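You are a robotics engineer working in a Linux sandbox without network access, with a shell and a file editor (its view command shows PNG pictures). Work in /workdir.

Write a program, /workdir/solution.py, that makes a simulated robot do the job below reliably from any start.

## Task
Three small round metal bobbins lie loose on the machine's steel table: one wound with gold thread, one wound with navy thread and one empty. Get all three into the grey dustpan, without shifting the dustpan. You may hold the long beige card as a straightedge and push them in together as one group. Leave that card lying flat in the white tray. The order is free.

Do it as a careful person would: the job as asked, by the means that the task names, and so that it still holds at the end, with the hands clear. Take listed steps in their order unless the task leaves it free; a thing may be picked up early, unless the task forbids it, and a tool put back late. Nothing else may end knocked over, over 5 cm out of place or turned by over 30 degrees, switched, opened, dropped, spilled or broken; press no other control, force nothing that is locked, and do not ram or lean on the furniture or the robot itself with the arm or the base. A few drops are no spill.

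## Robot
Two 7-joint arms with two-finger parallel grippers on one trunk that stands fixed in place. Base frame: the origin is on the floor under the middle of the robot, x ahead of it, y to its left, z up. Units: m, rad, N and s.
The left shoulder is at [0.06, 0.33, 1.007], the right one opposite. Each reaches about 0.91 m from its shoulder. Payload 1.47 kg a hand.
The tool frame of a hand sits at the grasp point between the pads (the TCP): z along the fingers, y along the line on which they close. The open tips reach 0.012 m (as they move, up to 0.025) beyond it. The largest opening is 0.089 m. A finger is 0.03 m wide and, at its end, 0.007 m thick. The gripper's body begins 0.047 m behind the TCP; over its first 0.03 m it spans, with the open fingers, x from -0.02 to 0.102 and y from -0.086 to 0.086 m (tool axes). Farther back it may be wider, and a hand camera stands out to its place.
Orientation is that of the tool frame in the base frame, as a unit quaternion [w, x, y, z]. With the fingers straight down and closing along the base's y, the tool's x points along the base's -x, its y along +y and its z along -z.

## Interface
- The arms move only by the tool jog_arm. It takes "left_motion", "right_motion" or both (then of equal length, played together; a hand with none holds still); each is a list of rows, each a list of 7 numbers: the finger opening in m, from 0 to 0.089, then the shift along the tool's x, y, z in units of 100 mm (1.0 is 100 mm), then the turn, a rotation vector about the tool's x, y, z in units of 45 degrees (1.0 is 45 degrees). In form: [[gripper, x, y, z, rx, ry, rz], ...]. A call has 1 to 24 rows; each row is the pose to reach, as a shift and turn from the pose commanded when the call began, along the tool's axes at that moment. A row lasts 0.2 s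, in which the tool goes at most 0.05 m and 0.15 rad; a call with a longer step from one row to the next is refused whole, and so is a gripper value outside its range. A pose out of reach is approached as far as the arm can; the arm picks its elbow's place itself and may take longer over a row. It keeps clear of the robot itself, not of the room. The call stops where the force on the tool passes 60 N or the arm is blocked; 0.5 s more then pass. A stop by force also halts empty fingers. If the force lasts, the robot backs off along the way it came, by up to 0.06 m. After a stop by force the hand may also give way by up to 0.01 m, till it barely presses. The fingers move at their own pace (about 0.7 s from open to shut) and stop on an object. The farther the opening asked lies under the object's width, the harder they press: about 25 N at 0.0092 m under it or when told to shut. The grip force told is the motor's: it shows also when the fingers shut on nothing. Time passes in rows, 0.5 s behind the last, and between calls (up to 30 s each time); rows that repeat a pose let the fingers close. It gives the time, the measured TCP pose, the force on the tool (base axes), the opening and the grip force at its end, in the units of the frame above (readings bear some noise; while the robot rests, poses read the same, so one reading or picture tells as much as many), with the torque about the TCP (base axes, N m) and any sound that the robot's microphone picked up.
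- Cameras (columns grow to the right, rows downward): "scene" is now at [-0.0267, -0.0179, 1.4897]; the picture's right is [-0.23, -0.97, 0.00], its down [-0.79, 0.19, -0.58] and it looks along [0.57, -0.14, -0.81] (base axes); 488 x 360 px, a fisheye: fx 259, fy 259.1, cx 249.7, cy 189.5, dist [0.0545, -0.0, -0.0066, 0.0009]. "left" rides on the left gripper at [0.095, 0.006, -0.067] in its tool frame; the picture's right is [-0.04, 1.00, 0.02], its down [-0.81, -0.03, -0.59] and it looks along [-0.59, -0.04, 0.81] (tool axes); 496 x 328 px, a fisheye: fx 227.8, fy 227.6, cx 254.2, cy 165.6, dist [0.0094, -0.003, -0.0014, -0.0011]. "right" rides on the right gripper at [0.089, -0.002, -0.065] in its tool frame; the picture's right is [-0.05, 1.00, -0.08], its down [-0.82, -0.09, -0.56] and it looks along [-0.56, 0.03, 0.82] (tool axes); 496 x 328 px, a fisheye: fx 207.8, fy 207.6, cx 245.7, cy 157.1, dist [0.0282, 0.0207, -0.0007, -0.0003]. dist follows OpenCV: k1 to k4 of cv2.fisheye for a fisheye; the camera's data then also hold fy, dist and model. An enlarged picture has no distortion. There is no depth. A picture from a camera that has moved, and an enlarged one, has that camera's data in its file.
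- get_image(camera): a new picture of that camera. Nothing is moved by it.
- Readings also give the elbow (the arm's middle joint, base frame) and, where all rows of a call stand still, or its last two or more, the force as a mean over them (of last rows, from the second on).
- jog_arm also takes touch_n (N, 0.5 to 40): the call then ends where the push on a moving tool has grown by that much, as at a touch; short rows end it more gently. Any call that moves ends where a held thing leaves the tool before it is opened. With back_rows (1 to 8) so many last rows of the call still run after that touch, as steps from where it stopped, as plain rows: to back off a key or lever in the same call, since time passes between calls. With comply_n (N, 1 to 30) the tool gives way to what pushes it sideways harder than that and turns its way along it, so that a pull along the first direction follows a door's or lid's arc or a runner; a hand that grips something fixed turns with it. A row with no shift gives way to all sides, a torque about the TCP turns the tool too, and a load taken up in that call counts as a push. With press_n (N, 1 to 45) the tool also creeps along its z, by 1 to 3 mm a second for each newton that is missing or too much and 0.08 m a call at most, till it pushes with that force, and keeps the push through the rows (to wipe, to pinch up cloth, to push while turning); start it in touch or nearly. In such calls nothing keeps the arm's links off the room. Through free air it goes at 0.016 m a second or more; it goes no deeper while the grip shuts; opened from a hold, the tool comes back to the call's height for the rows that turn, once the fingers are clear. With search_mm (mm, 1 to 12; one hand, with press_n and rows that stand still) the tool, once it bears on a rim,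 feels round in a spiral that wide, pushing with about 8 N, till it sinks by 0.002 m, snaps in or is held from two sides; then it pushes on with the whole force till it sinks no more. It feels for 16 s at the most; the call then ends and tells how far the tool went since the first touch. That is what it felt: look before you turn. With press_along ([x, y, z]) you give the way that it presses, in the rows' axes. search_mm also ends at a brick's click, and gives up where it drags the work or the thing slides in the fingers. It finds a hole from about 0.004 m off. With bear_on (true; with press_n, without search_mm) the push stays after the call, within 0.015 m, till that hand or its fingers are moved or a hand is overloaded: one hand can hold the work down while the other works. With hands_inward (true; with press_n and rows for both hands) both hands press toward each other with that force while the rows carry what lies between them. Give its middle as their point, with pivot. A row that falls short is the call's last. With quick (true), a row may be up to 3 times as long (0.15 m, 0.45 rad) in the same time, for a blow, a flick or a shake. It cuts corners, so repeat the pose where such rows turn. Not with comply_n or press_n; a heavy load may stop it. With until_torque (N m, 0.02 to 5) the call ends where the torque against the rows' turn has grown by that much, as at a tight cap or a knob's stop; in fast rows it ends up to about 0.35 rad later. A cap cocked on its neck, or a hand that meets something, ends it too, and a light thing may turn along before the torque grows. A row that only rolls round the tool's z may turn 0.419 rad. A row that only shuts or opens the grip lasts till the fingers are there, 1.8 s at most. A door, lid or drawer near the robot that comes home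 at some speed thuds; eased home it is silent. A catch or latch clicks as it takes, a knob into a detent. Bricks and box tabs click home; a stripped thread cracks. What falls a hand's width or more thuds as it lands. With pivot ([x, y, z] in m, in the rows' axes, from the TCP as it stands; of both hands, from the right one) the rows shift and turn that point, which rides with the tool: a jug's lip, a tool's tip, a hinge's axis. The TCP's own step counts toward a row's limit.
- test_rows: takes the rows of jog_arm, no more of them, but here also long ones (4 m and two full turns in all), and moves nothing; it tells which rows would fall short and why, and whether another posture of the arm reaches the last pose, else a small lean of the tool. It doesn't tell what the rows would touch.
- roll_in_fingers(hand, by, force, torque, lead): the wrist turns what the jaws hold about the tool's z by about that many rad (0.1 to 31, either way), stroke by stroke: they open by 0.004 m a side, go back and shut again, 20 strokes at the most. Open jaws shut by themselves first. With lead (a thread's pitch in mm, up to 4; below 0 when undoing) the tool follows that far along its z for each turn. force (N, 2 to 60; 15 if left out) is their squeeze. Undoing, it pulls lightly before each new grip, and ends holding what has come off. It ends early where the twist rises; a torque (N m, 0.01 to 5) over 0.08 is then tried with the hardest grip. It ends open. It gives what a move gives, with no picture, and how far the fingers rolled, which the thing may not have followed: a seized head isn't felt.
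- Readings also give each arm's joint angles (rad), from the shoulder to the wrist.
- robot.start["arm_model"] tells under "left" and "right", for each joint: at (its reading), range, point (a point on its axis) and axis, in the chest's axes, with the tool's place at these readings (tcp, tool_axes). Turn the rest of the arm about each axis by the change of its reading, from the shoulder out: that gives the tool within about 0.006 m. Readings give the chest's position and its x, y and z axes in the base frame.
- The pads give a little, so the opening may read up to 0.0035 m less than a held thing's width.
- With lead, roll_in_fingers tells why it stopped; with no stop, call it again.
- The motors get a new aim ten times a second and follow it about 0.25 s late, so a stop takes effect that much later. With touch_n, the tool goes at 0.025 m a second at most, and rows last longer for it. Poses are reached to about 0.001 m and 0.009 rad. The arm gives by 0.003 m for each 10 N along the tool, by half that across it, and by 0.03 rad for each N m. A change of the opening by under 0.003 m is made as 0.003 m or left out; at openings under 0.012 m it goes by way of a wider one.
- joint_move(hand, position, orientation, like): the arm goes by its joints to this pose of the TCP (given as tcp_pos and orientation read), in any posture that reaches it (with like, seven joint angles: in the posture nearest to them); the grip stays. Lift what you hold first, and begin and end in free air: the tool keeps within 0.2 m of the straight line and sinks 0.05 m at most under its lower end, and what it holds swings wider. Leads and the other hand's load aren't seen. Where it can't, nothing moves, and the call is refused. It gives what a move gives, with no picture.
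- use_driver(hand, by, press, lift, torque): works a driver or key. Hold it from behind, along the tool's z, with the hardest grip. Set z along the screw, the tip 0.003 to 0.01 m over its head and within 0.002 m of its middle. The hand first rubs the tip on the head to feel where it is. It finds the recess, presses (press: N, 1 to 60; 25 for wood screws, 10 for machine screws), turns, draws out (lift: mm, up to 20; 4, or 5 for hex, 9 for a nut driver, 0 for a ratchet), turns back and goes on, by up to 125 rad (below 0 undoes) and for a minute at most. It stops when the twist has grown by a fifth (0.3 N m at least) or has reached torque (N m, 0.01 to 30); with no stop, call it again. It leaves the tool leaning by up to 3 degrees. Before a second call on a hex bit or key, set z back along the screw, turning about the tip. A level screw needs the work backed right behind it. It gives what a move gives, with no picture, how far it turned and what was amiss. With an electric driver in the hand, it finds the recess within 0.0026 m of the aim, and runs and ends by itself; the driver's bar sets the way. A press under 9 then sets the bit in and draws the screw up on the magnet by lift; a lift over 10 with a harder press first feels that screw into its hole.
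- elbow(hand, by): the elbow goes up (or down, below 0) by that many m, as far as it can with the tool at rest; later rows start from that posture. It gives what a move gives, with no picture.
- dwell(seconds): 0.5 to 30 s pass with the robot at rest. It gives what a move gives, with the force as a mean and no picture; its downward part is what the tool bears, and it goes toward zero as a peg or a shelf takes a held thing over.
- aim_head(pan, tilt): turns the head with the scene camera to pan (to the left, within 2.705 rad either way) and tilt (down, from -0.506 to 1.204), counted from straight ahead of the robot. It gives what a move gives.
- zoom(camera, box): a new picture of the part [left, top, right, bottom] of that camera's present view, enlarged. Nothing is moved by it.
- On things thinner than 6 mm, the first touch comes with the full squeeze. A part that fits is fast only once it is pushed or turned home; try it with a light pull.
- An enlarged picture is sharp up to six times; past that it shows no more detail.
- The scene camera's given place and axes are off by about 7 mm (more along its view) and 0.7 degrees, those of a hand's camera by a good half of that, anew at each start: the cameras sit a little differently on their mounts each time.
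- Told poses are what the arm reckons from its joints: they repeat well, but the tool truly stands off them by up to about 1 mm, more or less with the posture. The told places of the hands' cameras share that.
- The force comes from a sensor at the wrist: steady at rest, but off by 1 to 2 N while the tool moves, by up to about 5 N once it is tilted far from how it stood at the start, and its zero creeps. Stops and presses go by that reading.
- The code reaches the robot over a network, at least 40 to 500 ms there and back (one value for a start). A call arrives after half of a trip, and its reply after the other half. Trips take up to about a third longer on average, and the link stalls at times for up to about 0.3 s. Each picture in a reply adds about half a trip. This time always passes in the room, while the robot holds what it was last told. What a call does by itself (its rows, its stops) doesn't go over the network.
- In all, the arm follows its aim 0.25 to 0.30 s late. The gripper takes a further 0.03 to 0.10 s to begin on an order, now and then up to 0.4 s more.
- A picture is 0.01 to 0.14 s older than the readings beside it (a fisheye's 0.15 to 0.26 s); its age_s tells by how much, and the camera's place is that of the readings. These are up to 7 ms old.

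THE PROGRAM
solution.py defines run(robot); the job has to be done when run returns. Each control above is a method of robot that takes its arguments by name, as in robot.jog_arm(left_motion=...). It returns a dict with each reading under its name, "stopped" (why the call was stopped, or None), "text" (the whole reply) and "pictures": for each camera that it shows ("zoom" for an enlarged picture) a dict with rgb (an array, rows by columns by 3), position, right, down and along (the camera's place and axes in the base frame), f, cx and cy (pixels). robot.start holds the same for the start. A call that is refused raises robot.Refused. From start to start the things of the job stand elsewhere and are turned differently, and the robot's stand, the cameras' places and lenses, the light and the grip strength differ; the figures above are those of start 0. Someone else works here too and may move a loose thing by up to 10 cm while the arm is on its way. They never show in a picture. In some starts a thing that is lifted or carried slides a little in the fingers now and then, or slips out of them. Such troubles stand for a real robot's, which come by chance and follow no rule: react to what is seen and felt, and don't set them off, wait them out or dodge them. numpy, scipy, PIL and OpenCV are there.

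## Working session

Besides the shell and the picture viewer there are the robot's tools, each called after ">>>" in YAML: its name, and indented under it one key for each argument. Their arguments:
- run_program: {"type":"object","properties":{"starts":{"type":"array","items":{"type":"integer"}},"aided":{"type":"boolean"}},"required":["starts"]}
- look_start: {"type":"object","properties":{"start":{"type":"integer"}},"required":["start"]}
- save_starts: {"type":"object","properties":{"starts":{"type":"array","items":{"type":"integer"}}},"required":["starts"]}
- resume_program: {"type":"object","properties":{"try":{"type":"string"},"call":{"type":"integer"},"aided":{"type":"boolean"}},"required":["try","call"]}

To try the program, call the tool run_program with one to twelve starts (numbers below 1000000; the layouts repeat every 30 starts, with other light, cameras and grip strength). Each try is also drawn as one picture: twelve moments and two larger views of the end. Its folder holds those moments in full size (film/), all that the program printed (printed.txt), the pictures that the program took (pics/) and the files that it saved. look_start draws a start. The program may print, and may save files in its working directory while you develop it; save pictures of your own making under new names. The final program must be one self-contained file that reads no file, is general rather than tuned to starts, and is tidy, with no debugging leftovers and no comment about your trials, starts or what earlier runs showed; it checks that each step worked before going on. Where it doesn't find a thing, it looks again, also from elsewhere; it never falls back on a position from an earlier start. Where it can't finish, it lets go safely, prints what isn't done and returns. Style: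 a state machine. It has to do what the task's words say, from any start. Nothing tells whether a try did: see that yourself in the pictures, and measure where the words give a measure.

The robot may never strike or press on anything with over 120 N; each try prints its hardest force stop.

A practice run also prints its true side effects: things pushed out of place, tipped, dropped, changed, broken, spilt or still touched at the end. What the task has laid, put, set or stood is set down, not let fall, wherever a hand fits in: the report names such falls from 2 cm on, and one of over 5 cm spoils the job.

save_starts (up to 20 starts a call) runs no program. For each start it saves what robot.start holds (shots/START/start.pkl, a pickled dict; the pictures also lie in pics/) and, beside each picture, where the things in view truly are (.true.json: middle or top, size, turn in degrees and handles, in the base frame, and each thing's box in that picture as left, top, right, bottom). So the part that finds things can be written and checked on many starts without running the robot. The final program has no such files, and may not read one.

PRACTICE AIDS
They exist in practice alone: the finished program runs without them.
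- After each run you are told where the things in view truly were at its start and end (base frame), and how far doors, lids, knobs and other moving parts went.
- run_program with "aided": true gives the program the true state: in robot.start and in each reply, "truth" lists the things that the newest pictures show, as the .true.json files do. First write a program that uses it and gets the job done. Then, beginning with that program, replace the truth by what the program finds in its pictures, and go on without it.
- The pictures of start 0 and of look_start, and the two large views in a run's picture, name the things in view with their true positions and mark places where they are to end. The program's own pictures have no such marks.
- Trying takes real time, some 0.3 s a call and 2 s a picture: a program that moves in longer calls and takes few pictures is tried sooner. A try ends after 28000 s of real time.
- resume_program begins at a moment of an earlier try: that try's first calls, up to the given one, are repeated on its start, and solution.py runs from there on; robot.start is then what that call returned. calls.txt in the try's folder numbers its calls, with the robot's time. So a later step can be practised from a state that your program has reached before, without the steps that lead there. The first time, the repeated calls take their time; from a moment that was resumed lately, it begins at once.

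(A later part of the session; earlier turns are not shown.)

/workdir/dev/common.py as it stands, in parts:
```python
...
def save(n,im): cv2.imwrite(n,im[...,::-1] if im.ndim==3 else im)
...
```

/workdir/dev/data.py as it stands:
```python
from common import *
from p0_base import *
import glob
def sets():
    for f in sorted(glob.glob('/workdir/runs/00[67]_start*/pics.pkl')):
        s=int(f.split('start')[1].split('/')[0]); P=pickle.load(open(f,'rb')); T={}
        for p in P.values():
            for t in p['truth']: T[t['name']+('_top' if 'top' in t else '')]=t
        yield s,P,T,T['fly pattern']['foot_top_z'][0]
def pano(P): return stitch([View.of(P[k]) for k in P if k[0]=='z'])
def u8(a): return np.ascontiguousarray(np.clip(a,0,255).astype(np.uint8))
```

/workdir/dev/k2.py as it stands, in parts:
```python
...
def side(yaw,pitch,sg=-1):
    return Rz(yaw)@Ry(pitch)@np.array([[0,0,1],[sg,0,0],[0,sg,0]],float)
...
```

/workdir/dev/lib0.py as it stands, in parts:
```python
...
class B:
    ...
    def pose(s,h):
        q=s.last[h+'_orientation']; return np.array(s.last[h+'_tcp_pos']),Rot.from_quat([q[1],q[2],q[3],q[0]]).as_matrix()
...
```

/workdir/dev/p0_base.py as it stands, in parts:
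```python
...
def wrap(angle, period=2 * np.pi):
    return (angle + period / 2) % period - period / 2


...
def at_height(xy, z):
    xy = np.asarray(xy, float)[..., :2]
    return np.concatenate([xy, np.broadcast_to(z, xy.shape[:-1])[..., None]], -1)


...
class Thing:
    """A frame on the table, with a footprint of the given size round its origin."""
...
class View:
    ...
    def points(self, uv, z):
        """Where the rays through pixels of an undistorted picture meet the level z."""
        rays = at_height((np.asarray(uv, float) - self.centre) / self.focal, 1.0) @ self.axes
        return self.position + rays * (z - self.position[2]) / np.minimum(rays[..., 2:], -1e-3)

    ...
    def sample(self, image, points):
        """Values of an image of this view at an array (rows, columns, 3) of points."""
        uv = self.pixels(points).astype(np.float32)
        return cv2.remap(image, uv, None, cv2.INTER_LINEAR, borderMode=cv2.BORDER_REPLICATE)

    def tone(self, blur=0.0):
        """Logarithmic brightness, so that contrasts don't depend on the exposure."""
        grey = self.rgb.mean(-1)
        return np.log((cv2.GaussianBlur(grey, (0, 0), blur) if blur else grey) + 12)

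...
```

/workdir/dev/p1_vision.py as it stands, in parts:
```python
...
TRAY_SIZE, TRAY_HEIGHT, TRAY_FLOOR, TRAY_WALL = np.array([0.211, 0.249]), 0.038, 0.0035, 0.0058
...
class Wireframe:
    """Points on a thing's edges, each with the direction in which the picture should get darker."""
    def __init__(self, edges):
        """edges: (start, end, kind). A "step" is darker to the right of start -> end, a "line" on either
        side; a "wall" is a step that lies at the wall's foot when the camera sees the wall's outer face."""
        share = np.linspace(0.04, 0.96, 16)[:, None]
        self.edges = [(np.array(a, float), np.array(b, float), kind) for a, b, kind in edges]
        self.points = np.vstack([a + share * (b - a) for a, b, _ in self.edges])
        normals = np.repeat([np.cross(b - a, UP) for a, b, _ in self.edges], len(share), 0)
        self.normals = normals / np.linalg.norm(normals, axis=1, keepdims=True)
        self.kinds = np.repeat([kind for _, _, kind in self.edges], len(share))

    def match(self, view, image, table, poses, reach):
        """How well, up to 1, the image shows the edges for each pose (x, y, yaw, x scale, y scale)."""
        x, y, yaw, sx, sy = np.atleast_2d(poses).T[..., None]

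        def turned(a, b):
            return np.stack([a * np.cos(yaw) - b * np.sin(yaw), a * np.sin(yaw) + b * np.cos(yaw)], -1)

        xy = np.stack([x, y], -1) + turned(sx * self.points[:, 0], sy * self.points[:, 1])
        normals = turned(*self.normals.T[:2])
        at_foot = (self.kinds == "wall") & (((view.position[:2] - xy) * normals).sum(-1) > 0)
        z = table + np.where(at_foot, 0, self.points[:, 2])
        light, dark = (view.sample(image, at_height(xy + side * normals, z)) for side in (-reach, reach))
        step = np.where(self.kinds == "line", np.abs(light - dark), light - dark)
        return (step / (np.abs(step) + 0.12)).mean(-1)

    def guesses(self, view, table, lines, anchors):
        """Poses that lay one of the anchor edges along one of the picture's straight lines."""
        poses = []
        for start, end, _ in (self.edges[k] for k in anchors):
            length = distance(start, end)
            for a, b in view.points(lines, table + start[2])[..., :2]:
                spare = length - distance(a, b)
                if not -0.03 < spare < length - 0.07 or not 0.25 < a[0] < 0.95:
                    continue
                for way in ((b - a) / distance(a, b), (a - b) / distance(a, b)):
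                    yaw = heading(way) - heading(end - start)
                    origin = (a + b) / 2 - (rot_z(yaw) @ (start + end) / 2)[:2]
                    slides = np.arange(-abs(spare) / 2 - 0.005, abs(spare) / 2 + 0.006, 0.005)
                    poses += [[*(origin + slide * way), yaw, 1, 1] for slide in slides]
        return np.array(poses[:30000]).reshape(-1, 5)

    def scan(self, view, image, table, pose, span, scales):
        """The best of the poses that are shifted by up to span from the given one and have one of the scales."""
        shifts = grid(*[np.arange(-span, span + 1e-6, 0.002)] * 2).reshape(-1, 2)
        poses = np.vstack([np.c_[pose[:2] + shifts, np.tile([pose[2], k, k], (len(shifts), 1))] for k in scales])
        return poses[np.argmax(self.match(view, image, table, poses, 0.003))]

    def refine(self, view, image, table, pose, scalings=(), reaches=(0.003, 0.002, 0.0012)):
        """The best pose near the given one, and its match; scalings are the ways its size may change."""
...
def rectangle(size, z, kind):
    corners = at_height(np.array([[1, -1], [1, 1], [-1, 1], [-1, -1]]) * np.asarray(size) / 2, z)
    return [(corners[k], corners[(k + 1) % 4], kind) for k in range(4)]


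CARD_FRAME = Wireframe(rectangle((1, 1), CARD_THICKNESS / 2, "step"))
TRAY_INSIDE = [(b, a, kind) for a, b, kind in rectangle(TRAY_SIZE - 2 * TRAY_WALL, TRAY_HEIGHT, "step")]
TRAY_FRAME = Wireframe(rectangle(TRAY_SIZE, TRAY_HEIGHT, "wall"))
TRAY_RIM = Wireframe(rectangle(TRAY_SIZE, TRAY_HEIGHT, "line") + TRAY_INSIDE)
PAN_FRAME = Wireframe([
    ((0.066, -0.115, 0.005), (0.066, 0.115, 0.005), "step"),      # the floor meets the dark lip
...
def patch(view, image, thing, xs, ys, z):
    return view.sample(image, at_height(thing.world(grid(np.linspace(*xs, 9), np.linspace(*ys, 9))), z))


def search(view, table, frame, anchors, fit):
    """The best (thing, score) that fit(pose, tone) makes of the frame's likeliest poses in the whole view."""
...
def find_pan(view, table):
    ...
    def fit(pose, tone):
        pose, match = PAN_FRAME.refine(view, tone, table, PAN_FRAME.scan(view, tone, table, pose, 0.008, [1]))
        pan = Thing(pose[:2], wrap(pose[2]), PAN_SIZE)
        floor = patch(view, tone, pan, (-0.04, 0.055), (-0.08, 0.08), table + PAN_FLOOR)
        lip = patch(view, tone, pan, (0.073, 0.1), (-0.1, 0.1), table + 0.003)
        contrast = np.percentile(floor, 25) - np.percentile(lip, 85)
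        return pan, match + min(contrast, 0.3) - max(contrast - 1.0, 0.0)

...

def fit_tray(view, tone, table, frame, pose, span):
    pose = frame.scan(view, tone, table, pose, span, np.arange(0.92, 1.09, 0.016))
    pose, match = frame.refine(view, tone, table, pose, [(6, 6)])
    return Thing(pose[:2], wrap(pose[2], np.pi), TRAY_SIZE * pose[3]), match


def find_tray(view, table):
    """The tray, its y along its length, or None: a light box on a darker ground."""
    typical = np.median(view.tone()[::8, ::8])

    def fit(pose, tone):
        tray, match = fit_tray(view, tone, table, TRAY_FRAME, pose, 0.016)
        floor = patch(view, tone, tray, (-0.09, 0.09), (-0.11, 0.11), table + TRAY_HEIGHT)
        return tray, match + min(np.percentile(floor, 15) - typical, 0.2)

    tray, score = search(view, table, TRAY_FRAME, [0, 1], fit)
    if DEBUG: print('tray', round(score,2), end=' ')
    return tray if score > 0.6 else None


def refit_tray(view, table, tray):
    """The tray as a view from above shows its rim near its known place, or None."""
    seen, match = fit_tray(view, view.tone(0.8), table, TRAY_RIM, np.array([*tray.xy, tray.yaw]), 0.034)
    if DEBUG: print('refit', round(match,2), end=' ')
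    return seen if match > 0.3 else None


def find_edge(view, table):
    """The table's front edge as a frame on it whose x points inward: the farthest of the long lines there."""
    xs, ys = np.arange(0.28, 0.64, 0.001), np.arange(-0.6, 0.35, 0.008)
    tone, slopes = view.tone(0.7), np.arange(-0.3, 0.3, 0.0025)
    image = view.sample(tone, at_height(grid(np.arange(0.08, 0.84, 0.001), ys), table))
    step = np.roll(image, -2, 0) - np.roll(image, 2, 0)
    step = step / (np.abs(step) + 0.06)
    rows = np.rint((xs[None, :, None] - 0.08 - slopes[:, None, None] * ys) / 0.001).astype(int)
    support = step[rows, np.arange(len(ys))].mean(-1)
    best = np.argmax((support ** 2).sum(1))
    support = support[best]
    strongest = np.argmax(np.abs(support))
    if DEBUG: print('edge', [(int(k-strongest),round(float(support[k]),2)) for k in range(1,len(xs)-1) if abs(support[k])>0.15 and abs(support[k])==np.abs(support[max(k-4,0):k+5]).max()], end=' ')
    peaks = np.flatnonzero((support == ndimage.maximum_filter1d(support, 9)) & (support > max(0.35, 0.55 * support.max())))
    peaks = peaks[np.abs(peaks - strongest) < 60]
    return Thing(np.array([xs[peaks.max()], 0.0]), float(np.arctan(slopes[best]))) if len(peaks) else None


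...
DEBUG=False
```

View /workdir/dev/a.png

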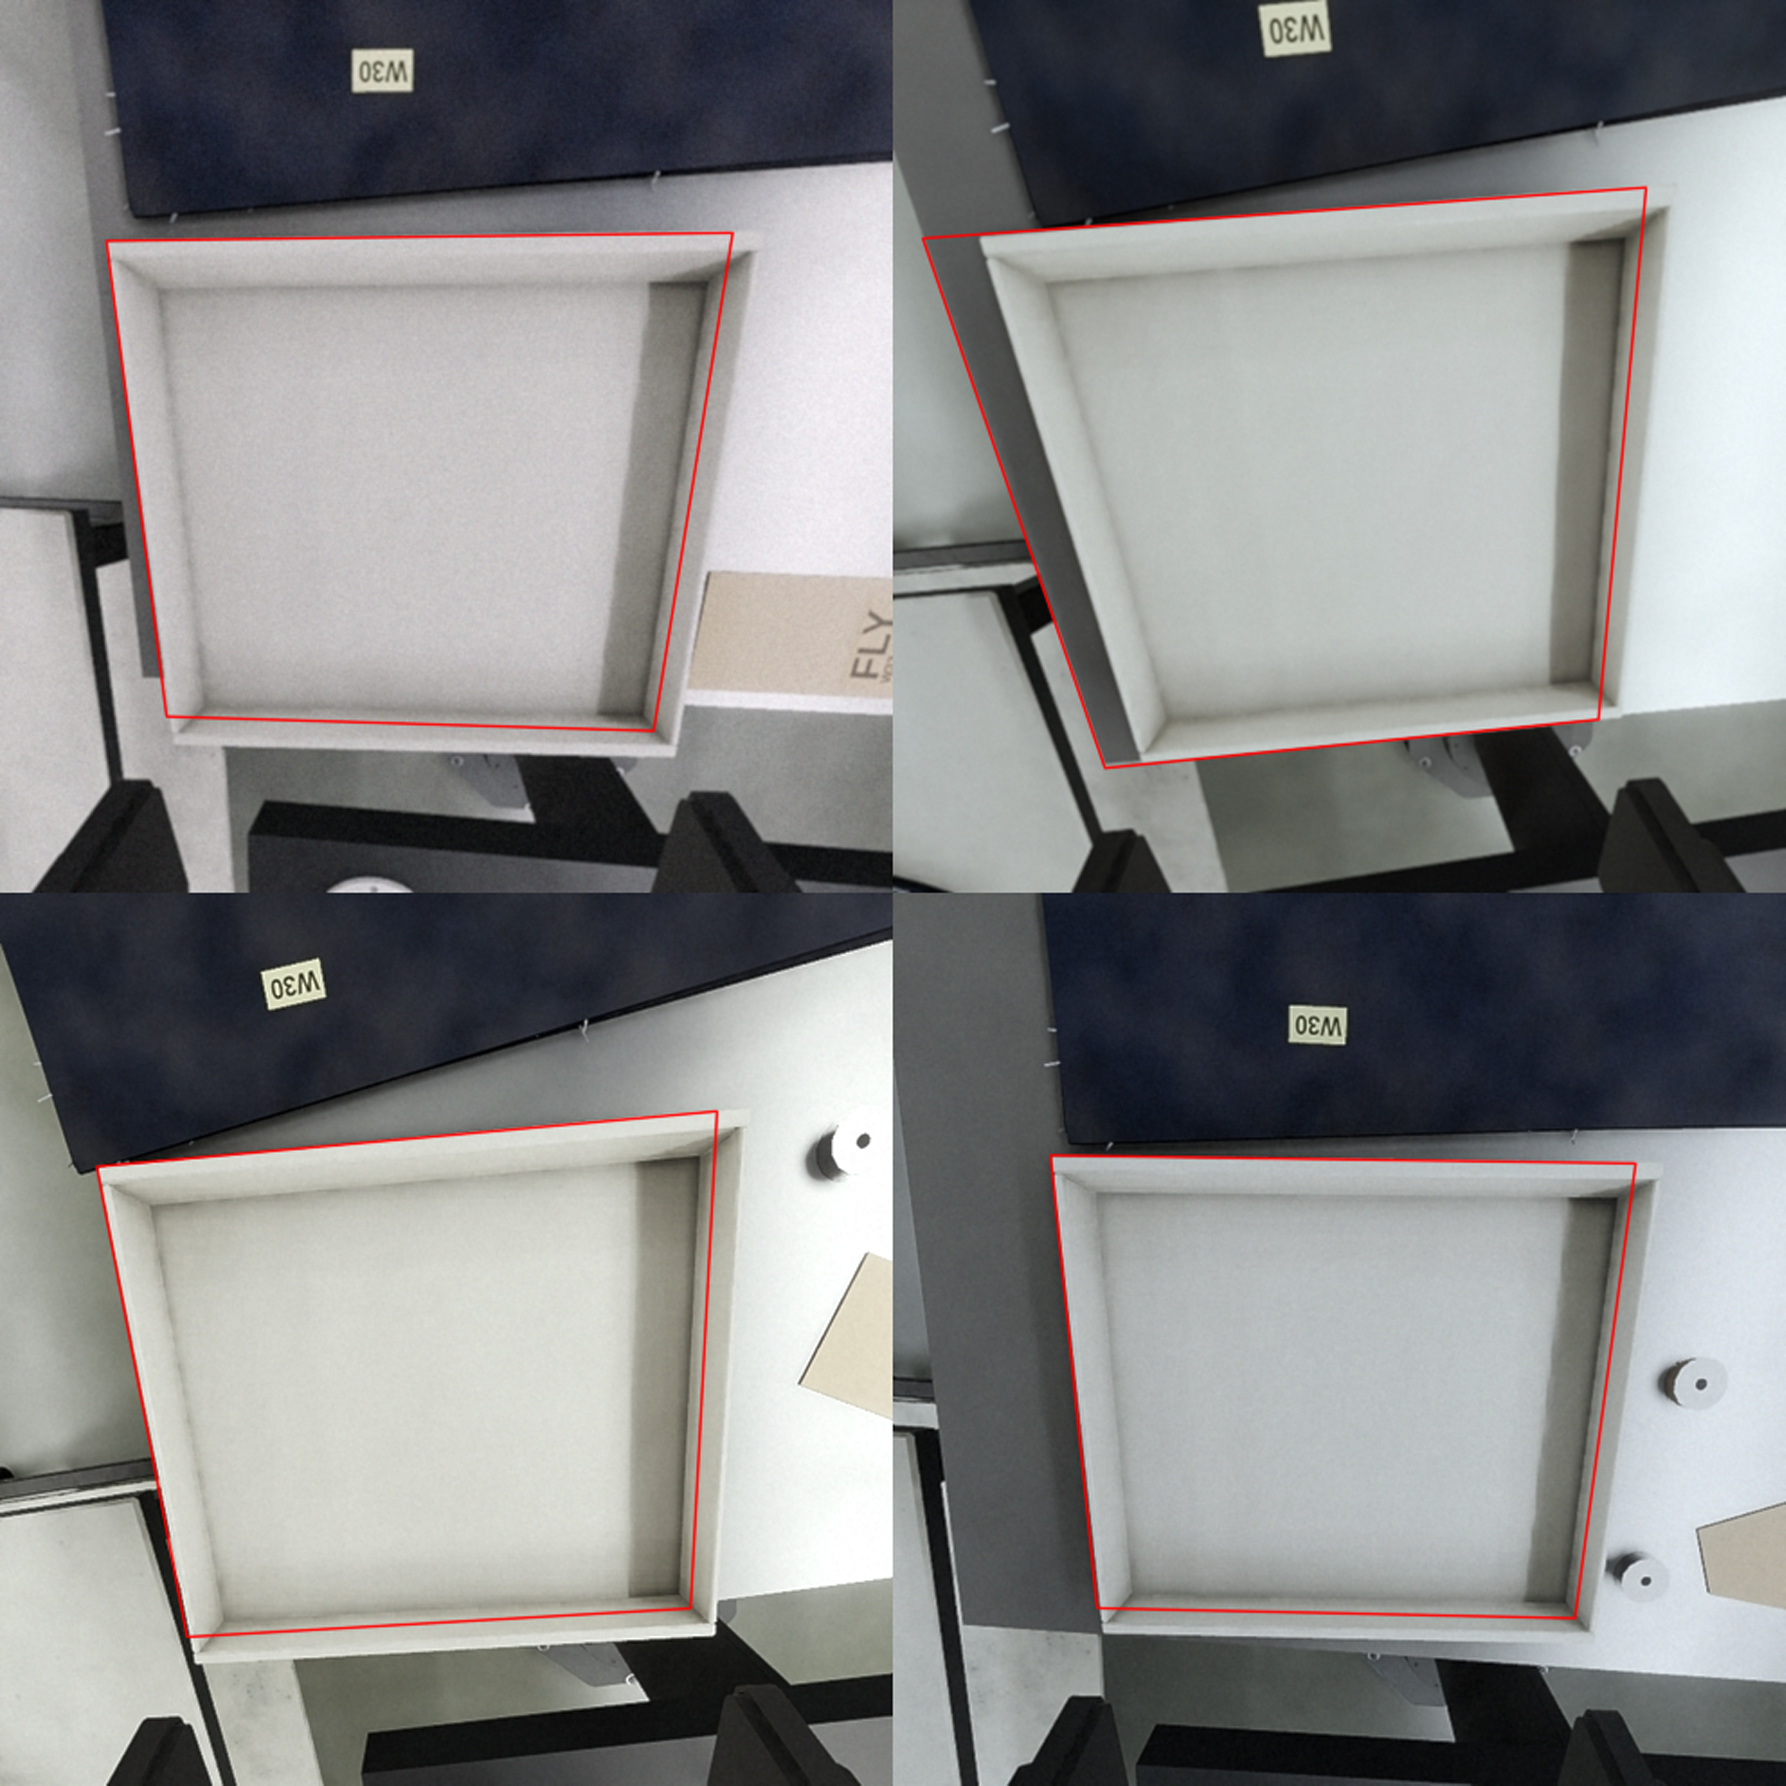

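```bash
cd /workdir/dev && python3 - <<'E'
s=open('p1_vision.py').read()
s=s.replace('''side; a "wall" is a step that lies at the wall's foot when the camera sees the wall's outer face."""''','''side; a "wall" is a step that lies at the wall's foot when the camera sees the wall's outer face;
        a "crease" is a thin dark line inside a wall, hidden when the camera sees the outer face."""''')
old=s[s.index("        at_foot = "):s.index("    def guesses(")]
s=s.replace(old,'''        outside = ((view.position[:2] - xy) * normals).sum(-1) > 0
        z = table + np.where((self.kinds == "wall") & outside, 0, self.points[:, 2])
        crease = self.kinds == "crease"
        normals *= (reach + 0.003 * crease)[:, None]
        light, middle, dark = (view.sample(image, at_height(xy + side * normals, z)) for side in (-1, 0, 1))
        step = np.where(self.kinds == "line", np.abs(light - dark), light - dark)
        step = np.where(crease, CK * (np.minimum(light, dark) - middle) * ~outside, step)
        return (step / (np.abs(step) + 0.12)).mean(-1)

''')
old=s[s.index("TRAY_INSIDE = "):s.index("PAN_FRAME = ")]
s=s.replace(old,'''TRAY_INSIDE = rectangle(TRAY_SIZE - 2 * TRAY_WALL, TRAY_FLOOR, "crease")
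TRAY_FRAME = Wireframe(rectangle(TRAY_SIZE, TRAY_HEIGHT, "wall") + TRAY_INSIDE)
TRAY_RIM = Wireframe(rectangle(TRAY_SIZE, TRAY_HEIGHT, "line") + TRAY_INSIDE)
''')
s=s.replace("score > 0.6 else","score > 0.3 else").replace("match > 0.3 else","match > 0.1 else")
s+="\nCK=4\n"
open('p1_vision.py','w').write(s)
E
python3 t1.py pt | cut -d')' -f3-
```

```text
 tray 0.73 [-14   4] 0.3 [2 3] refit 0.65 [-1  4] 0.6 [1 1] 1.7s
 tray 0.62 [-17 -15] 0.6 [-2 -2] refit 0.55 [-5 -1] -0.4 [2 3] 1.6s
 tray 0.67 [29  8] -0.6 [-23 -27] refit 0.61 [10  3] -0.3 [6 7] 1.5s
 tray 0.71 [-12  -7] -0.8 [0 0] refit 0.59 [3 0] -0.4 [11 13] 1.6s
 tray 0.72 [-8  9] -0.2 [4 3] refit 0.59 [-3 -1] -0.1 [1 0] 1.5s
 tray 0.64 [-14 -11] 0.4 [-6 -8] refit 0.61 [ 2 -6] -0.2 [4 4] 1.6s
 tray 0.67 [ 7 11] -0.4 [ 0 -1] refit 0.61 [-6  0] -0.1 [5 6] 1.5s
 tray 0.65 [7 8] 1.3 [ 0 -1] refit 0.57 [3 4] -0.1 [6 7] 1.6s
 tray 0.68 [-6 -4] 0.4 [-3 -5] refit 0.69 [ 3 -3] -0.1 [4 4] 1.5s
 tray 0.67 [12  5] 0.3 [2 3] refit 0.65 [ 3 -3] -0.4 [3 4] 1.6s
 tray 0.65 [-4  5] 0.6 [-2 -2] refit 0.63 [3 0] 0.2 [7 7] 1.5s
 tray 0.66 [11 -7] 0.1 [0 1] refit 0.63 [0 3] -0.1 [-2 -1] 1.5s
 tray 0.71 [-3 11] 0.7 [1 1] refit 0.66 [ 4 -6] -0.5 [2 2] 1.6s
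 tray 0.74 [ 1 12] 0.0 [2 2] refit 0.64 [-3  0] -0.1 [1 1] 1.6s
 tray 0.68 [23 19] 0.2 [-24 -29] refit 0.63 [ 5 -4] -0.2 [6 7] 1.6s
 tray 0.73 [15  3] -0.8 [4 5] refit 0.66 [-2 -5] -0.4 [6 7] 1.6s
 tray 0.69 [ 0 11] -0.1 [8 9] refit 0.58 [-3  2] 0.3 [7 9] 1.6s
 tray 0.71 [10  8] 0.7 [5 7] refit 0.66 [ 2 -2] -0.1 [8 9] 1.8s
 tray 0.73 [ 4 -1] -0.4 [2 2] refit 0.65 [-5 -1] -0.1 [1 1] 1.6s
 tray 0.73 [5 2] -1.2 [4 5] refit 0.67 [-1  0] -0.7 [3 4] 1.6s
 tray 0.69 [ 4 -2] 1.7 [-1 -1] refit 0.67 [ 1 -4] 0.4 [-1 -1] 1.6s
 tray 0.66 [12  1] 0.3 [1 1] refit 0.66 [ 0 -5] -0.4 [1 2] 1.6s
 tray 0.71 [13 -3] 0.1 [5 6] refit 0.69 [-1  0] -0.6 [7 8] 1.5s
 tray 0.68 [ 8 -2] -0.6 [ 1 -1] refit 0.68 [2 4] -0.4 [1 0] 1.6s
```

```bash
cd /workdir/dev && python3 - <<'E'
s=open('p1_vision.py').read()
old=s[s.index('        """edges: (start'):s.index("        share = ")]
s=s.replace(old,'''        """edges: (start, end, kind). A "step" is darker to the right of start -> end, a "line" to either side.
        "outer" and "inner" are the top edges of a light wall; where its face shows, the face's foot counts."""
''')
old=s[s.index("        outside = "):s.index("    def guesses(")]
s=s.replace(old,'''        outside = ((view.position[:2] - xy) * normals).sum(-1) > 0
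        foot, crease = (self.kinds == "outer") & outside, (self.kinds == "inner") & ~outside
        z = table + np.select([foot, crease], [0, TRAY_FLOOR], self.points[:, 2])
        normals *= (reach + 0.003 * crease)[..., None]
        left, middle, right = (view.sample(image, at_height(xy + side * normals, z)) for side in (-1, 0, 1))
        step = np.select([crease, self.kinds == "inner", self.kinds == "line"],
                         [4 * (np.minimum(left, right) - middle), 2 * (right - left), np.abs(left - right)],
                         left - right)
        return (step / (np.abs(step) + 0.12)).mean(-1)

''')
s=s.replace('''TRAY_FLOOR, "crease")''','''TRAY_HEIGHT, "inner")''').replace('''TRAY_HEIGHT, "wall")''','''TRAY_HEIGHT, "outer")''').replace("\nCK=4\n","")
open('p1_vision.py','w').write(s)
E
python3 t1.py pt | cut -d')' -f3-
```

```text
 tray 0.85 [-15   4] 0.3 [3 4] refit 0.65 [-1  4] 0.6 [1 1] 1.8s
 tray 0.63 [-18 -16] 0.3 [-1 -1] refit 0.55 [-5 -1] -0.4 [2 3] 1.7s
 tray 0.7 [16 -7] -0.4 [3 4] refit 0.6 [10  3] -0.3 [6 7] 1.7s
 tray 0.83 [-12  -7] -0.8 [1 1] refit 0.58 [3 0] -0.3 [10 13] 1.7s
 tray 0.73 [-9  8] -0.2 [5 5] refit 0.59 [-3 -1] -0.1 [1 0] 1.7s
 tray 0.6 [-38   1] -89.7 [1 0] refit 0.42 [-15  14] 89.9 [-4 -5] 1.8s
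 tray 0.72 [ 6 10] -0.4 [1 1] refit 0.61 [-6  0] -0.1 [5 6] 1.7s
 tray 0.71 [7 8] 1.0 [0 0] refit 0.57 [3 4] -0.1 [6 7] 1.6s
 tray 0.72 [-7 -5] 0.3 [-3 -4] refit 0.69 [ 3 -3] -0.2 [4 4] 1.7s
 tray 0.74 [11  5] 0.2 [4 5] refit 0.65 [ 3 -3] -0.4 [3 4] 1.7s
 tray 0.73 [-4  4] 0.5 [-1 -2] refit 0.63 [4 0] 0.2 [7 7] 1.7s
 tray 0.72 [11 -7] 0.1 [1 1] refit 0.63 [0 2] -0.1 [-2 -1] 1.6s
 tray 0.78 [-3 10] 0.6 [2 1] refit 0.66 [ 4 -6] -0.5 [2 2] 1.7s
 tray 0.71 [ 1 11] -0.1 [3 3] refit 0.64 [-3  0] -0.1 [1 1] 1.7s
 tray 0.74 [10  3] 0.4 [3 3] refit 0.63 [ 5 -4] -0.2 [6 7] 1.7s
 tray 0.74 [15  3] -0.8 [5 5] refit 0.66 [-2 -5] -0.4 [6 7] 1.7s
 tray 0.8 [-1 11] 0.0 [ 9 11] refit 0.58 [-1  2] 0.0 [ 8 10] 1.7s
 tray 0.79 [10  8] 0.7 [6 7] refit 0.66 [ 2 -2] -0.1 [8 9] 1.8s
 tray 0.69 [ 4 -1] -0.4 [3 3] refit 0.65 [-5 -1] -0.1 [1 1] 1.6s
 tray 0.71 [4 1] -1.1 [6 7] refit 0.67 [-1  0] -0.7 [3 4] 1.8s
 tray 0.78 [ 4 -2] 1.6 [-1 -1] refit 0.67 [ 1 -4] 0.4 [-1 -1] 1.8s
 tray 0.71 [12  0] 0.4 [1 1] refit 0.66 [ 0 -5] -0.3 [1 2] 1.8s
 tray 0.78 [13 -3] 0.0 [5 6] refit 0.69 [-1  0] -0.6 [7 8] 1.8s
 tray 0.63 [ 7 -3] -0.8 [2 1] refit 0.68 [2 3] -0.3 [1 0] 1.7s
```

```bash
cd /workdir/dev && python3 - <<'E'
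s=open('p1_vision.py').read()
s=s.replace("pose, [(6, 6)])\n    return Thing(pose[:2], wrap(pose[2], np.pi), TRAY_SIZE * pose[3]), match","pose, [(6, 0), (0, 6)])\n    return Thing(pose[:2], wrap(pose[2], np.pi), TRAY_SIZE * pose[3:]), match - abs(pose[3] - pose[4])")
s=s.replace('''    seen, match = fit_tray(view, view.tone(0.8), table, TRAY_RIM, np.array([*tray.xy, tray.yaw]), 0.034)
''','''    seen, match = max((fit_tray(view, view.tone(0.8), table, TRAY_RIM, np.array([*tray.xy, yaw]), 0.044)
                       for yaw in (tray.yaw, tray.yaw + np.pi / 2)), key=lambda result: result[1])
''')
s=s.replace("score > 0.3 else","score > 0.45 else").replace("match > 0.1 else","match > 0.46 else")
open('p1_vision.py','w').write(s)
E
python3 t1.py pt | cut -d')' -f3-
```

```text
 tray 0.85 [-15   4] 0.3 [4 4] refit 0.7 [-1  4] 0.5 [ 2 -1] 2.8s
 tray 0.63 [-19 -16] 0.5 [ 3 -1] refit 0.61 [-5 -1] -0.4 [ 3 -1] 2.5s
 tray 0.8 [15 -8] -0.6 [8 3] refit 0.67 [10  4] -0.2 [7 4] 2.7s
 tray 0.83 [-12  -7] -0.8 [1 1] refit 0.63 [2 0] -0.3 [13 11] 2.6s
 tray 0.73 [-9  8] -0.2 [6 5] refit 0.63 [-3 -1] -0.1 [ 2 -2] 2.8s
 tray 0.6 [-38   2] -89.8 [-1  1] refit 0.65 [ 2 -6] -0.2 [5 2] 2.6s
 tray 0.72 [ 6 10] -0.4 [1 1] refit 0.67 [-6  0] -0.0 [7 2] 2.8s
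 tray 0.71 [7 8] 1.1 [ 2 -1] refit 0.6 [3 5] -0.1 [8 3] 2.8s
 tray 0.72 [-7 -5] 0.2 [-2 -2] refit 0.69 [ 3 -2] -0.2 [4 3] 2.7s
 tray 0.78 [9 5] 0.1 [8 4] refit 0.68 [ 3 -2] -0.4 [4 0] 2.7s
 tray 0.74 [-5  4] 0.7 [ 2 -2] refit 0.68 [3 0] 0.3 [8 4] 2.8s
 tray 0.7 [10 -7] 0.3 [5 1] refit 0.68 [0 3] 0.1 [ 0 -4] 2.7s
 tray 0.78 [-3 10] 0.6 [3 1] refit 0.69 [ 3 -5] -0.4 [ 4 -1] 2.8s
 tray 0.71 [ 1 11] -0.0 [3 3] refit 0.66 [-3  1] -0.0 [ 2 -1] 2.9s
 tray 0.8 [9 3] 0.4 [7 2] refit 0.67 [ 4 -3] -0.1 [7 4] 2.7s
 tray 0.74 [15  3] -0.9 [5 5] refit 0.7 [-3 -4] -0.4 [7 4] 2.8s
 tray 0.83 [-1 11] 0.1 [10 10] refit 0.64 [-2  3] 0.2 [10  7] 2.8s
 tray 0.83 [10  8] 0.6 [8 6] refit 0.7 [ 2 -1] 0.0 [9 6] 3.0s
 tray 0.69 [ 2 -1] -0.3 [6 3] refit 0.68 [-5  0] -0.1 [ 2 -1] 2.7s
 tray 0.71 [4 2] -1.1 [6 7] refit 0.68 [-1 -1] -0.5 [6 4] 3.0s
 tray 0.8 [ 4 -3] 1.5 [ 1 -1] refit 0.68 [ 1 -3] 0.4 [ 0 -4] 2.9s
 tray 0.75 [12  0] 0.5 [3 0] refit 0.71 [-1 -4] -0.2 [ 3 -1] 2.9s
 tray 0.8 [11 -3] -0.1 [ 6 10] refit 0.7 [-1  0] -0.5 [6 9] 2.9s
 tray 0.63 [ 8 -3] -0.8 [2 1] refit 0.71 [2 4] -0.3 [ 3 -1] 3.0s
```

```bash
cd /workdir/dev && cat > v2.py <<'E'
from data import *
from p1_vision import *
import p1_vision as V
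for s,P,T,z in sets():
    if s!=35: continue
    v=pano(P); t=T['issue tray']; tone=v.tone(0.8)
    print(fit_tray(v,tone,z,TRAY_FRAME,np.array([*t['centre'][:2],np.radians(t['yaw'])])+[-.014,-.011,0],0.016))
    f=V.fit_tray
    def g(*a):
        r=f(*a); print(a[4].round(3),r); return r
    V.fit_tray=g
    find_tray(v,z)
    save('a.png',u8(v.rgb))
E
python3 v2.py
```

```text
(Thing(xy=array([0.52397612, 0.40191676]), yaw=np.float64(0.12093772926241386), size=array([0.20146651, 0.23856535])), np.float64(0.39965019809472346))
[ 0.502  0.412 -4.595  1.     1.   ] (Thing(xy=array([0.50014877, 0.41555575]), yaw=np.float64(-1.4458489815539544), size=array([0.20562972, 0.24561371])), np.float64(0.4038045424584398))
[ 0.501  0.382 -1.438  1.     1.   ] (Thing(xy=array([0.50447838, 0.38249481]), yaw=np.float64(-1.4380443834416912), size=array([0.20774858, 0.24593561])), np.float64(0.3588067907704666))
[ 0.394 -0.949 -1.671  1.     1.   ] (Thing(xy=array([ 0.3847355 , -0.96018662]), yaw=np.float64(1.4706510413379883), size=array([0.20323971, 0.24064776])), np.float64(0.3287588979186391))
[ 0.395 -0.934 -1.671  1.     1.   ] (Thing(xy=array([ 0.38598254, -0.94779173]), yaw=np.float64(1.470913650086867), size=array([0.20036795, 0.24078981])), np.float64(0.3191573167733396))
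[ 0.401 -0.879 -1.671  1.     1.   ] (Thing(xy=array([ 0.3915326 , -0.89219352]), yaw=np.float64(1.469182545149284), size=array([0.20207107, 0.24079292])), np.float64(0.29313636023213574))
[ 0.528  0.18  -4.59   1.     1.   ] (Thing(xy=array([0.52651608, 0.18138334]), yaw=np.float64(-1.4465233630128616), size=array([0.20787989, 0.23894465])), np.float64(0.28524742560946537))
[ 0.536  0.162 -6.161  1.     1.   ] (Thing(xy=array([0.55030602, 0.1724331 ]), yaw=np.float64(0.1185604036718928), size=array([0.18587556, 0.23082461])), np.float64(0.21563010851624786))
```

View /workdir/dev/a.png

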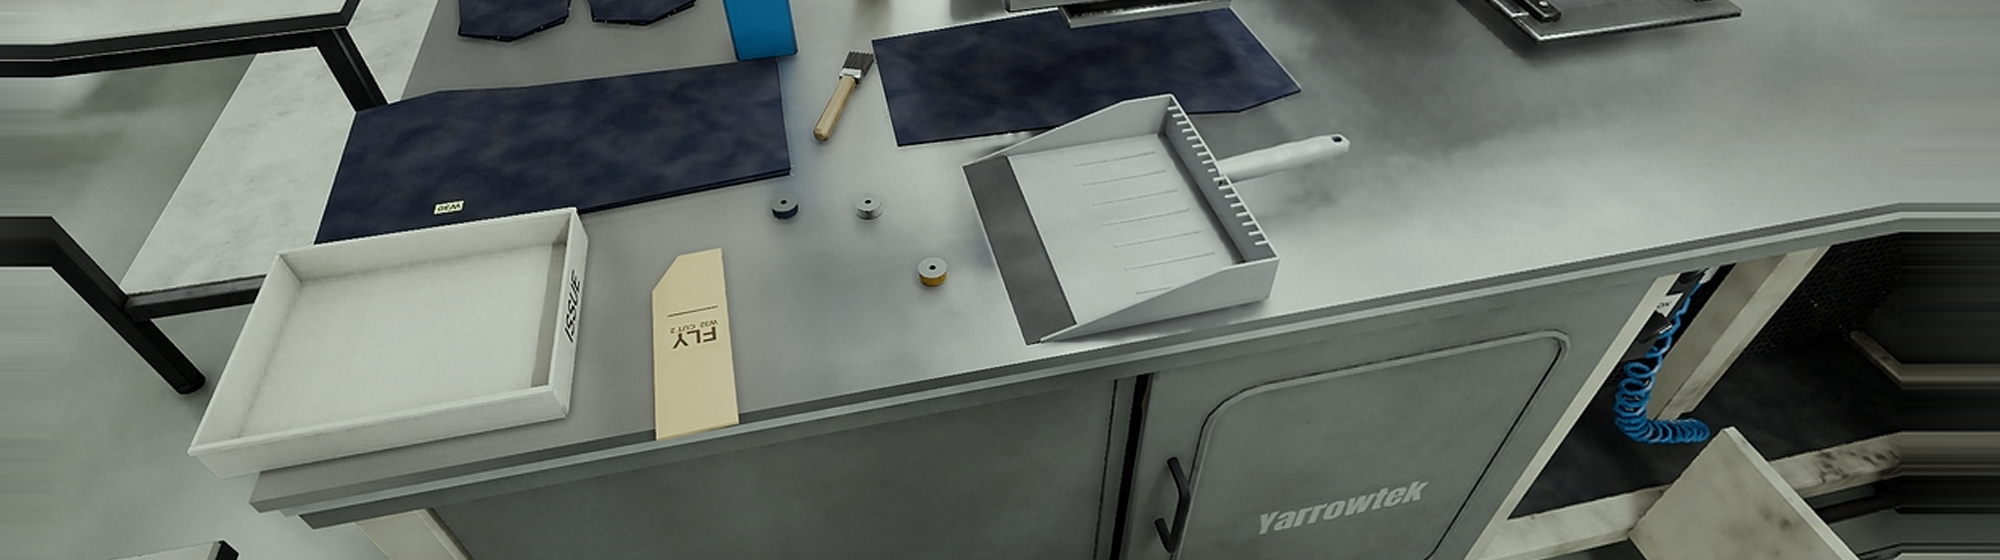

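```bash
cd /workdir/dev && python3 - <<'E'
s=open('p1_vision.py').read()
old=s[s.index("def fit_tray("):s.index("def find_edge(")]
s=s.replace(old,'''def find_tray(view, table):
    """The tray, its y along its length, or None: a light box on a darker ground."""
    typical = np.median(view.tone()[::8, ::8])

    def fit(pose, tone):
        pose, match = TRAY_FROM_AFAR.refine(view, tone, table, pose, [(6, 6)])
        floor = patch(view, tone, Thing(pose[:2], pose[2]), (-0.08, 0.08), (-0.09, 0.09), table + TRAY_HEIGHT)
        return Thing(pose[:2], pose[2]), match + min(np.percentile(floor, 15) - typical, 0.2)

    rough = search(view, table, TRAY_FROM_AFAR, [0, 1], fit)[0]
    return rough and fit_tray(view, table, rough, TRAY_FROM_AFAR, 0.33)


def fit_tray(view, table, rough, frame=TRAY_FROM_ABOVE, least=0.48):
    """The tray near its rough place, lengthwise or crosswise, or None if the match is under the least."""
    tone, results = view.tone(0.8), []
    for yaw in (rough.yaw, rough.yaw + np.pi / 2):
        pose = frame.scan(view, tone, table, np.array([*rough.xy, yaw]), 0.045, np.arange(0.92, 1.09, 0.02))
        pose, match = frame.refine(view, tone, table, pose, [(6, 0), (0, 6)])
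        results.append((pose, match - abs(pose[3] - pose[4])))
    pose, match = max(results, key=lambda result: result[1])
    if DEBUG: print('tray', np.round(sorted(r[1] for r in results),2), end=' ')
    return Thing(pose[:2], wrap(pose[2], np.pi), TRAY_SIZE * pose[3:]) if match > least else None


''')
s=s.replace('''TRAY_FRAME = Wireframe(rectangle(TRAY_SIZE, TRAY_HEIGHT, "outer") + TRAY_INSIDE)
TRAY_RIM = ''','''TRAY_FROM_AFAR = Wireframe(rectangle(TRAY_SIZE, TRAY_HEIGHT, "step") + rectangle(TRAY_SIZE, TRAY_HEIGHT, "outer")
                           + TRAY_INSIDE)
TRAY_FROM_ABOVE = ''').replace("span + 1e-6, 0.002)","span + 1e-6, 0.003)").replace("pose, 0.008, [1])","pose, 0.009, [1])")
open('p1_vision.py','w').write(s)
s=open('t1.py').read()
s=s.replace("refit_tray","fit_tray")
open('t1.py','w').write(s)
E
python3 t1.py pt | cut -d')' -f3-
```

```text
 tray [0.37 0.63] [-15   4] 0.3 [5 3] tray [0.45 0.7 ] [-1  4] 0.5 [ 2 -1] 2.2s
 tray [0.32 0.49] [-19 -16] 0.4 [ 3 -2] tray [0.43 0.61] [-5 -1] -0.4 [ 3 -1] 2.1s
 tray [0.46 0.59] [14 -8] -0.7 [10  3] tray [0.4  0.67] [10  4] -0.2 [7 4] 2.2s
 tray [0.36 0.63] [-12  -7] -0.8 [1 0] tray [0.42 0.63] [2 0] -0.4 [13 11] 2.1s
 tray [0.43 0.54] [-9  8] -0.1 [6 5] tray [0.42 0.63] [-3 -1] -0.1 [ 2 -2] 2.2s
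 tray [0.37 0.38] [-17 -13] -0.1 [ 0 -7] tray [0.42 0.64] [ 2 -6] -0.2 [5 2] 2.2s
 tray [0.44 0.51] [ 6 10] -0.4 [2 0] tray [0.38 0.67] [-6  0] -0.0 [7 2] 2.3s
 tray [0.41 0.48] [6 8] 1.1 [ 3 -1] tray [0.35 0.6 ] [3 5] -0.1 [7 3] 2.1s
 tray [0.38 0.51] [-8 -5] 0.2 [-2 -3] tray [0.4  0.69] [ 3 -2] -0.2 [4 3] 2.2s
 tray [0.44 0.57] [9 5] 0.2 [8 4] tray [0.44 0.68] [ 3 -2] -0.4 [4 0] 2.1s
 tray [0.37 0.53] [-5  4] 0.7 [ 2 -2] tray [0.37 0.68] [3 0] 0.3 [8 4] 2.2s
 tray [0.37 0.52] [ 9 -8] 0.1 [7 1] tray [0.47 0.68] [0 3] 0.1 [ 0 -4] 2.1s
 tray [0.38 0.54] [-3 10] 0.7 [4 1] tray [0.5  0.69] [ 3 -5] -0.5 [ 4 -1] 2.3s
 tray [0.39 0.51] [-1 11] -0.0 [8 3] tray [0.35 0.66] [-3  1] -0.0 [ 2 -1] 2.3s
 tray [0.4  0.59] [9 3] 0.4 [8 2] tray [0.44 0.67] [ 4 -3] -0.1 [7 4] 2.2s
 tray [0.45 0.51] [14  3] -0.9 [6 5] tray [0.48 0.7 ] [-3 -4] -0.3 [7 4] 2.4s
 tray [0.45 0.63] [-1 11] 0.1 [11  9] tray [0.39 0.63] [-2  3] 0.0 [10  6] 2.2s
 tray [0.4 0.6] [8 7] 0.6 [12  6] tray [0.46 0.7 ] [ 2 -1] -0.0 [9 6] 2.5s
 tray [0.42 0.53] [ 2 -1] -0.3 [6 3] tray [0.46 0.68] [-5  0] -0.2 [ 2 -1] 2.3s
 tray [0.38 0.5 ] [4 1] -1.1 [9 6] tray [0.44 0.68] [-1 -1] -0.6 [6 4] 2.4s
 tray [0.35 0.55] [ 3 -3] 1.7 [ 2 -2] tray [0.4  0.68] [ 1 -3] 0.3 [ 0 -4] 2.3s
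 tray [0.47 0.5 ] [12  0] 0.6 [5 0] tray [0.48 0.71] [-1 -4] -0.2 [ 3 -1] 2.4s
 tray [0.38 0.56] [12 -3] -0.0 [6 9] tray [0.39 0.7 ] [-1  0] -0.5 [6 9] 2.3s
 tray [0.34 0.44] [ 5 -3] -0.8 [6 1] tray [0.38 0.71] [2 4] -0.3 [ 2 -1] 2.4s
```

```bash
cd /workdir && cut -c1-420 runs/005_start0/printed.txt | head -60; cut -c1-200 runs/005_start0/calls.txt | head -60; ls runs/005_start0 runs/005_start0/pics; cat runs/005_start0/pics/$(ls runs/005_start0/pics | grep json | tail -1) | head -c 1200
```

```text
pre 8.7 [0.3705, 0.0497, 0.9369] [-0.2, 0.0, 0.4] [0.0, -0.02, 0.01] 0.0116 0.0 [0.757, -0.134, -0.023, 2.278, -0.003, 1.0, -2.405]
  STOP jog_arm stopped in row 9 (left hand): the force on the tool changed by as much as was asked; the commanded pose now lies on the row's line, as far along as the tool got
edge 11.6 [0.3927, 0.0497, 0.9358] [-1.0, -0.1, 0.1] [0.02, -0.03, 0.01] 0.0116 0.1 [0.74, -0.077, -0.038, 2.222, -0.003, 1.0, -2.438]
pre 18.0 [0.37, -0.0994, 0.9355] [-0.1, 0.0, -0.3] [0.0, -0.01, 0.01] 0.0116 0.1 [0.899, 0.227, 0.051, 1.85, -0.012, 1.066, -2.187]
  STOP jog_arm stopped in row 12 (left hand): the force on the tool changed by as much as was asked; the commanded pose now lies on the row's line, as far along as the tool got
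edge 21.4 [0.3978, -0.1, 0.9355] [-1.0, -0.1, 0.1] [0.05, -0.02, 0.01] 0.0119 0.3 [0.867, 0.283, 0.042, 1.773, -0.012, 1.087, -2.227]
  STOP jog_arm stopped in row 9 (left hand): the force on the tool changed by as much as was asked; the commanded pose now lies on the row's line, as far along as the tool got
touch 35.9 [0.4925, -0.0039, 0.945] [-0.2, 0.2, 0.9] [-0.04, -0.03, 0.0] 0.0657 0.3 [0.632, 0.276, 0.03, 1.756, -0.009, 1.115, 0.696]
press 37.7 [0.4928, -0.0039, 0.9446] [-0.1, -0.2, 6.5] [0.04, 0.03, -0.01] 0.066 1.6 [0.63, 0.272, 0.03, 1.763, -0.009, 1.107, 0.696]
dragged 40.6 [0.4537, -0.0304, 0.9444] [1.1, 1.1, 7.3] [-0.03, -0.01, -0.01] 0.0663 1.6 [0.731, 0.229, 0.012, 1.824, -0.005, 1.086, 1.302]
goal [ 0.42972405 -0.00937122] 31.951205776658817
s1 {'name': 'fly pattern', 'centre': [0.424, -0.008, 0.923], 'size': [0.062, 0.19, 0.003], 'yaw': 31.0, 'tilt': 0, 'foot_top_z': [0.922, 0.925]}
side 51.8 [0.3431, -0.0165, 1.0424] [-1.7, 2.4, 0.3] [-0.21, -0.06, -0.48] 0.0297 0.1 [1.122, 0.058, 0.246, 2.018, -0.977, 1.613, -2.529]
level 53.8 [0.3431, -0.0153, 0.9235] [-2.2, 3.6, 0.4] [-0.03, 0.09, -0.75] 0.0297 0.0 [1.251, 0.548, 0.227, 2.023, -1.262, 1.901, -2.075]
in 58.3 [0.3778, 0.0044, 0.924] [-2.3, 3.5, 0.8] [-0.08, 0.14, -0.77] 0.0297 0.1 [1.189, 0.506, 0.197, 2.084, -1.318, 1.829, -2.086]
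s3 {'name': 'fly pattern', 'centre': [0.424, -0.008, 0.923], 'size': [0.062, 0.19, 0.003], 'yaw': 31.0, 'tilt': 0, 'foot_top_z': [0.922, 0.925]}
shut 60.7 [0.3774, 0.0043, 0.924] [-2.3, 3.4, 0.9] [-0.07, 0.14, -0.74] 0.0033 22.6 [1.189, 0.506, 0.197, 2.084, -1.318, 1.829, -2.086]
lift 62.9 [0.3772, 0.0056, 0.9344] [-2.0, 3.1, 0.7] [-0.07, 0.14, -0.69] 0.0033 22.7 [1.187, 0.476, 0.199, 2.094, -1.318, 1.831, -2.105]
pitched 66.0 [0.4676, 0.0082, 1.0319] [-1.2, 1.6, 0.3] [-0.21, -0.1, -0.25] 0.0033 22.3 [0.822, 0.056, 0.12, 1.925, -0.761, 1.208, -2.916]
s4 {'name': 'fly pattern', 'centre': [0.504, -0.012, 1.003], 'size': [0.062, 0.19, 0.003], 'yaw': 30.0, 'tilt': 50, 'foot_top_z': [0.976, 1.029]}
over 69.7 [0.4864, 0.1338, 1.033] [-0.9, 2.0, -0.1] [-0.24, -0.12, -0.24] 0.0033 22.5 [2.108, -1.021, -1.018, 2.327, -1.511, 1.597, -3.058]
s5 {'name': 'fly pattern', 'centre': [0.514, 0.103, 1.006], 'size': [0.062, 0.19, 0.003], 'yaw': 11.0, 'tilt': 50, 'foot_top_z': [0.979, 1.032]}
  STOP jog_arm stopped in row 1 (left hand): the force on the tool changed by as much as was asked; the commanded pose now lies on the row's line, as far along as the tool got
down 225.6 [0.4926, 0.2017, 0.9709] [-1.4, 2.1, 3.2] [-0.42, -0.29, -0.32] 0.0036 22.9 [1.326, -0.651, -0.908, 2.623, -1.573, 0.752, -3.058]
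s6 {'name': 'fly pattern', 'centre': [0.527, 0.168, 0.963], 'size': [0.062, 0.19, 0.003], 'yaw': 4.0, 'tilt': 11, 'foot_top_z': [0.945, 0.98]}
open 229.1 [0.4917, 0.2002, 0.9689] [-1.0, 2.0, -0.4] [-0.22, -0.14, -0.27] 0.0551 0.2 [1.332, -0.641, -0.908, 2.621, -1.562, 0.754, -3.058]
s7 {'name': 'fly pattern', 'centre': [0.529, 0.167, 0.956], 'size': [0.062, 0.19, 0.003], 'yaw': 2.0, 'tilt': 17, 'foot_top_z': [0.925, 0.986]}
out 231.9 [0.4917, 0.2003, 0.9666] [-1.1, 2.1, -0.3] [-0.23, -0.15, -0.29] 0.0551 0.0 [1.332, -0.641, -0.915, 2.625, -1.573, 0.744, -3.06]
s8 {'name': 'fly pattern', 'centre': [0.529, 0.167, 0.956], 'size': [0.062, 0.19, 0.003], 'yaw': 2.0, 'tilt': 17, 'foot_top_z': [0.925, 0.986]}
s9 {'name': 'fly pattern', 'centre': [0.529, 0.167, 0.956], 'size': [0.062, 0.19, 0.003], 'yaw': 2.0, 'tilt': 17, 'foot_top_z': [0.925, 0.986]}
1 2.9 s joint_move
2 4.6 s aim_head
3 5.1 s get_image
4 7.1 s joint_move
5 8.7 s jog_arm
6 11.6 s jog_arm
7 12.7 s jog_arm
8 14.5 s jog_arm
9 16.2 s joint_move
10 18.0 s jog_arm
11 21.4 s jog_arm
12 22.8 s jog_arm
13 24.4 s jog_arm
14 28.8 s joint_move
15 30.5 s jog_arm
16 31.0 s get_image
17 33.1 s jog_arm
18 35.9 s jog_arm
19 37.7 s jog_arm
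20 40.6 s jog_arm
21 41.0 s get_image
22 43.1 s jog_arm
23 43.6 s get_image
24 44.4 s zoom
25 46.2 s jog_arm
26 51.8 s joint_move
27 53.8 s jog_arm
28 54.3 s get_image
29 55.0 s get_image
30 58.3 s jog_arm
31 58.9 s zoom
32 60.7 s jog_arm
33 61.1 s get_image
34 62.9 s jog_arm
35 66.0 s jog_arm
36 66.5 s zoom
37 67.2 s get_image
38 69.7 s jog_arm
39 70.2 s zoom
40 71.9 s jog_arm
41 73.3 s jog_arm
42 74.8 s jog_arm
43 76.1 s jog_arm
44 77.5 s jog_arm
45 78.8 s jog_arm
46 80.0 s jog_arm
47 81.3 s jog_arm
48 82.6 s jog_arm
49 83.8 s jog_arm
50 85.1 s jog_arm
51 86.3 s jog_arm
52 87.5 s jog_arm
53 88.7 s jog_arm
54 90.2 s jog_arm
55 91.4 s jog_arm
56 92.6 s jog_arm
57 93.8 s jog_arm
58 95.0 s jog_arm
59 96.2 s jog_arm
60 97.4 s jog_arm
runs/005_start0:
calls.txt
film
film.png
pics
pics.pkl
printed.txt
solution.py

runs/005_start0/pics:
000_left.json
000_left.png
000_right.json
000_right.png
000_scene.json
000_scene.png
003_scene.json
003_scene.png
020_left.json
020_left.png
026_left.json
026_left.png
029_left.json
029_left.png
030_zoom.json
030_zoom.png
036_scene.json
036_scene.png
037_left.json
037_left.png
039_zoom.json
039_zoom.png
042_left.json
042_left.png
046_zoom.json
046_zoom.png
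047_left.json
047_left.png
049_zoom.json
049_zoom.png
194_zoom.json
194_zoom.png
197_zoom.json
197_zoom.png
198_left.json
198_left.png
200_zoom.json
200_zoom.png
201_left.json
201_left.png
203_zoom.json
203_zoom.png
{"position": [-0.0185, -0.0001, 1.4976], "right": [-0.0011, -1.0, 0.0], "down": [-0.7519, 0.0008, -0.6592], "along": [0.6592, -0.0007, -0.7519], "f": 568.9, "cx": 356.3, "cy": 221.5, "age_s": 0.178}
```

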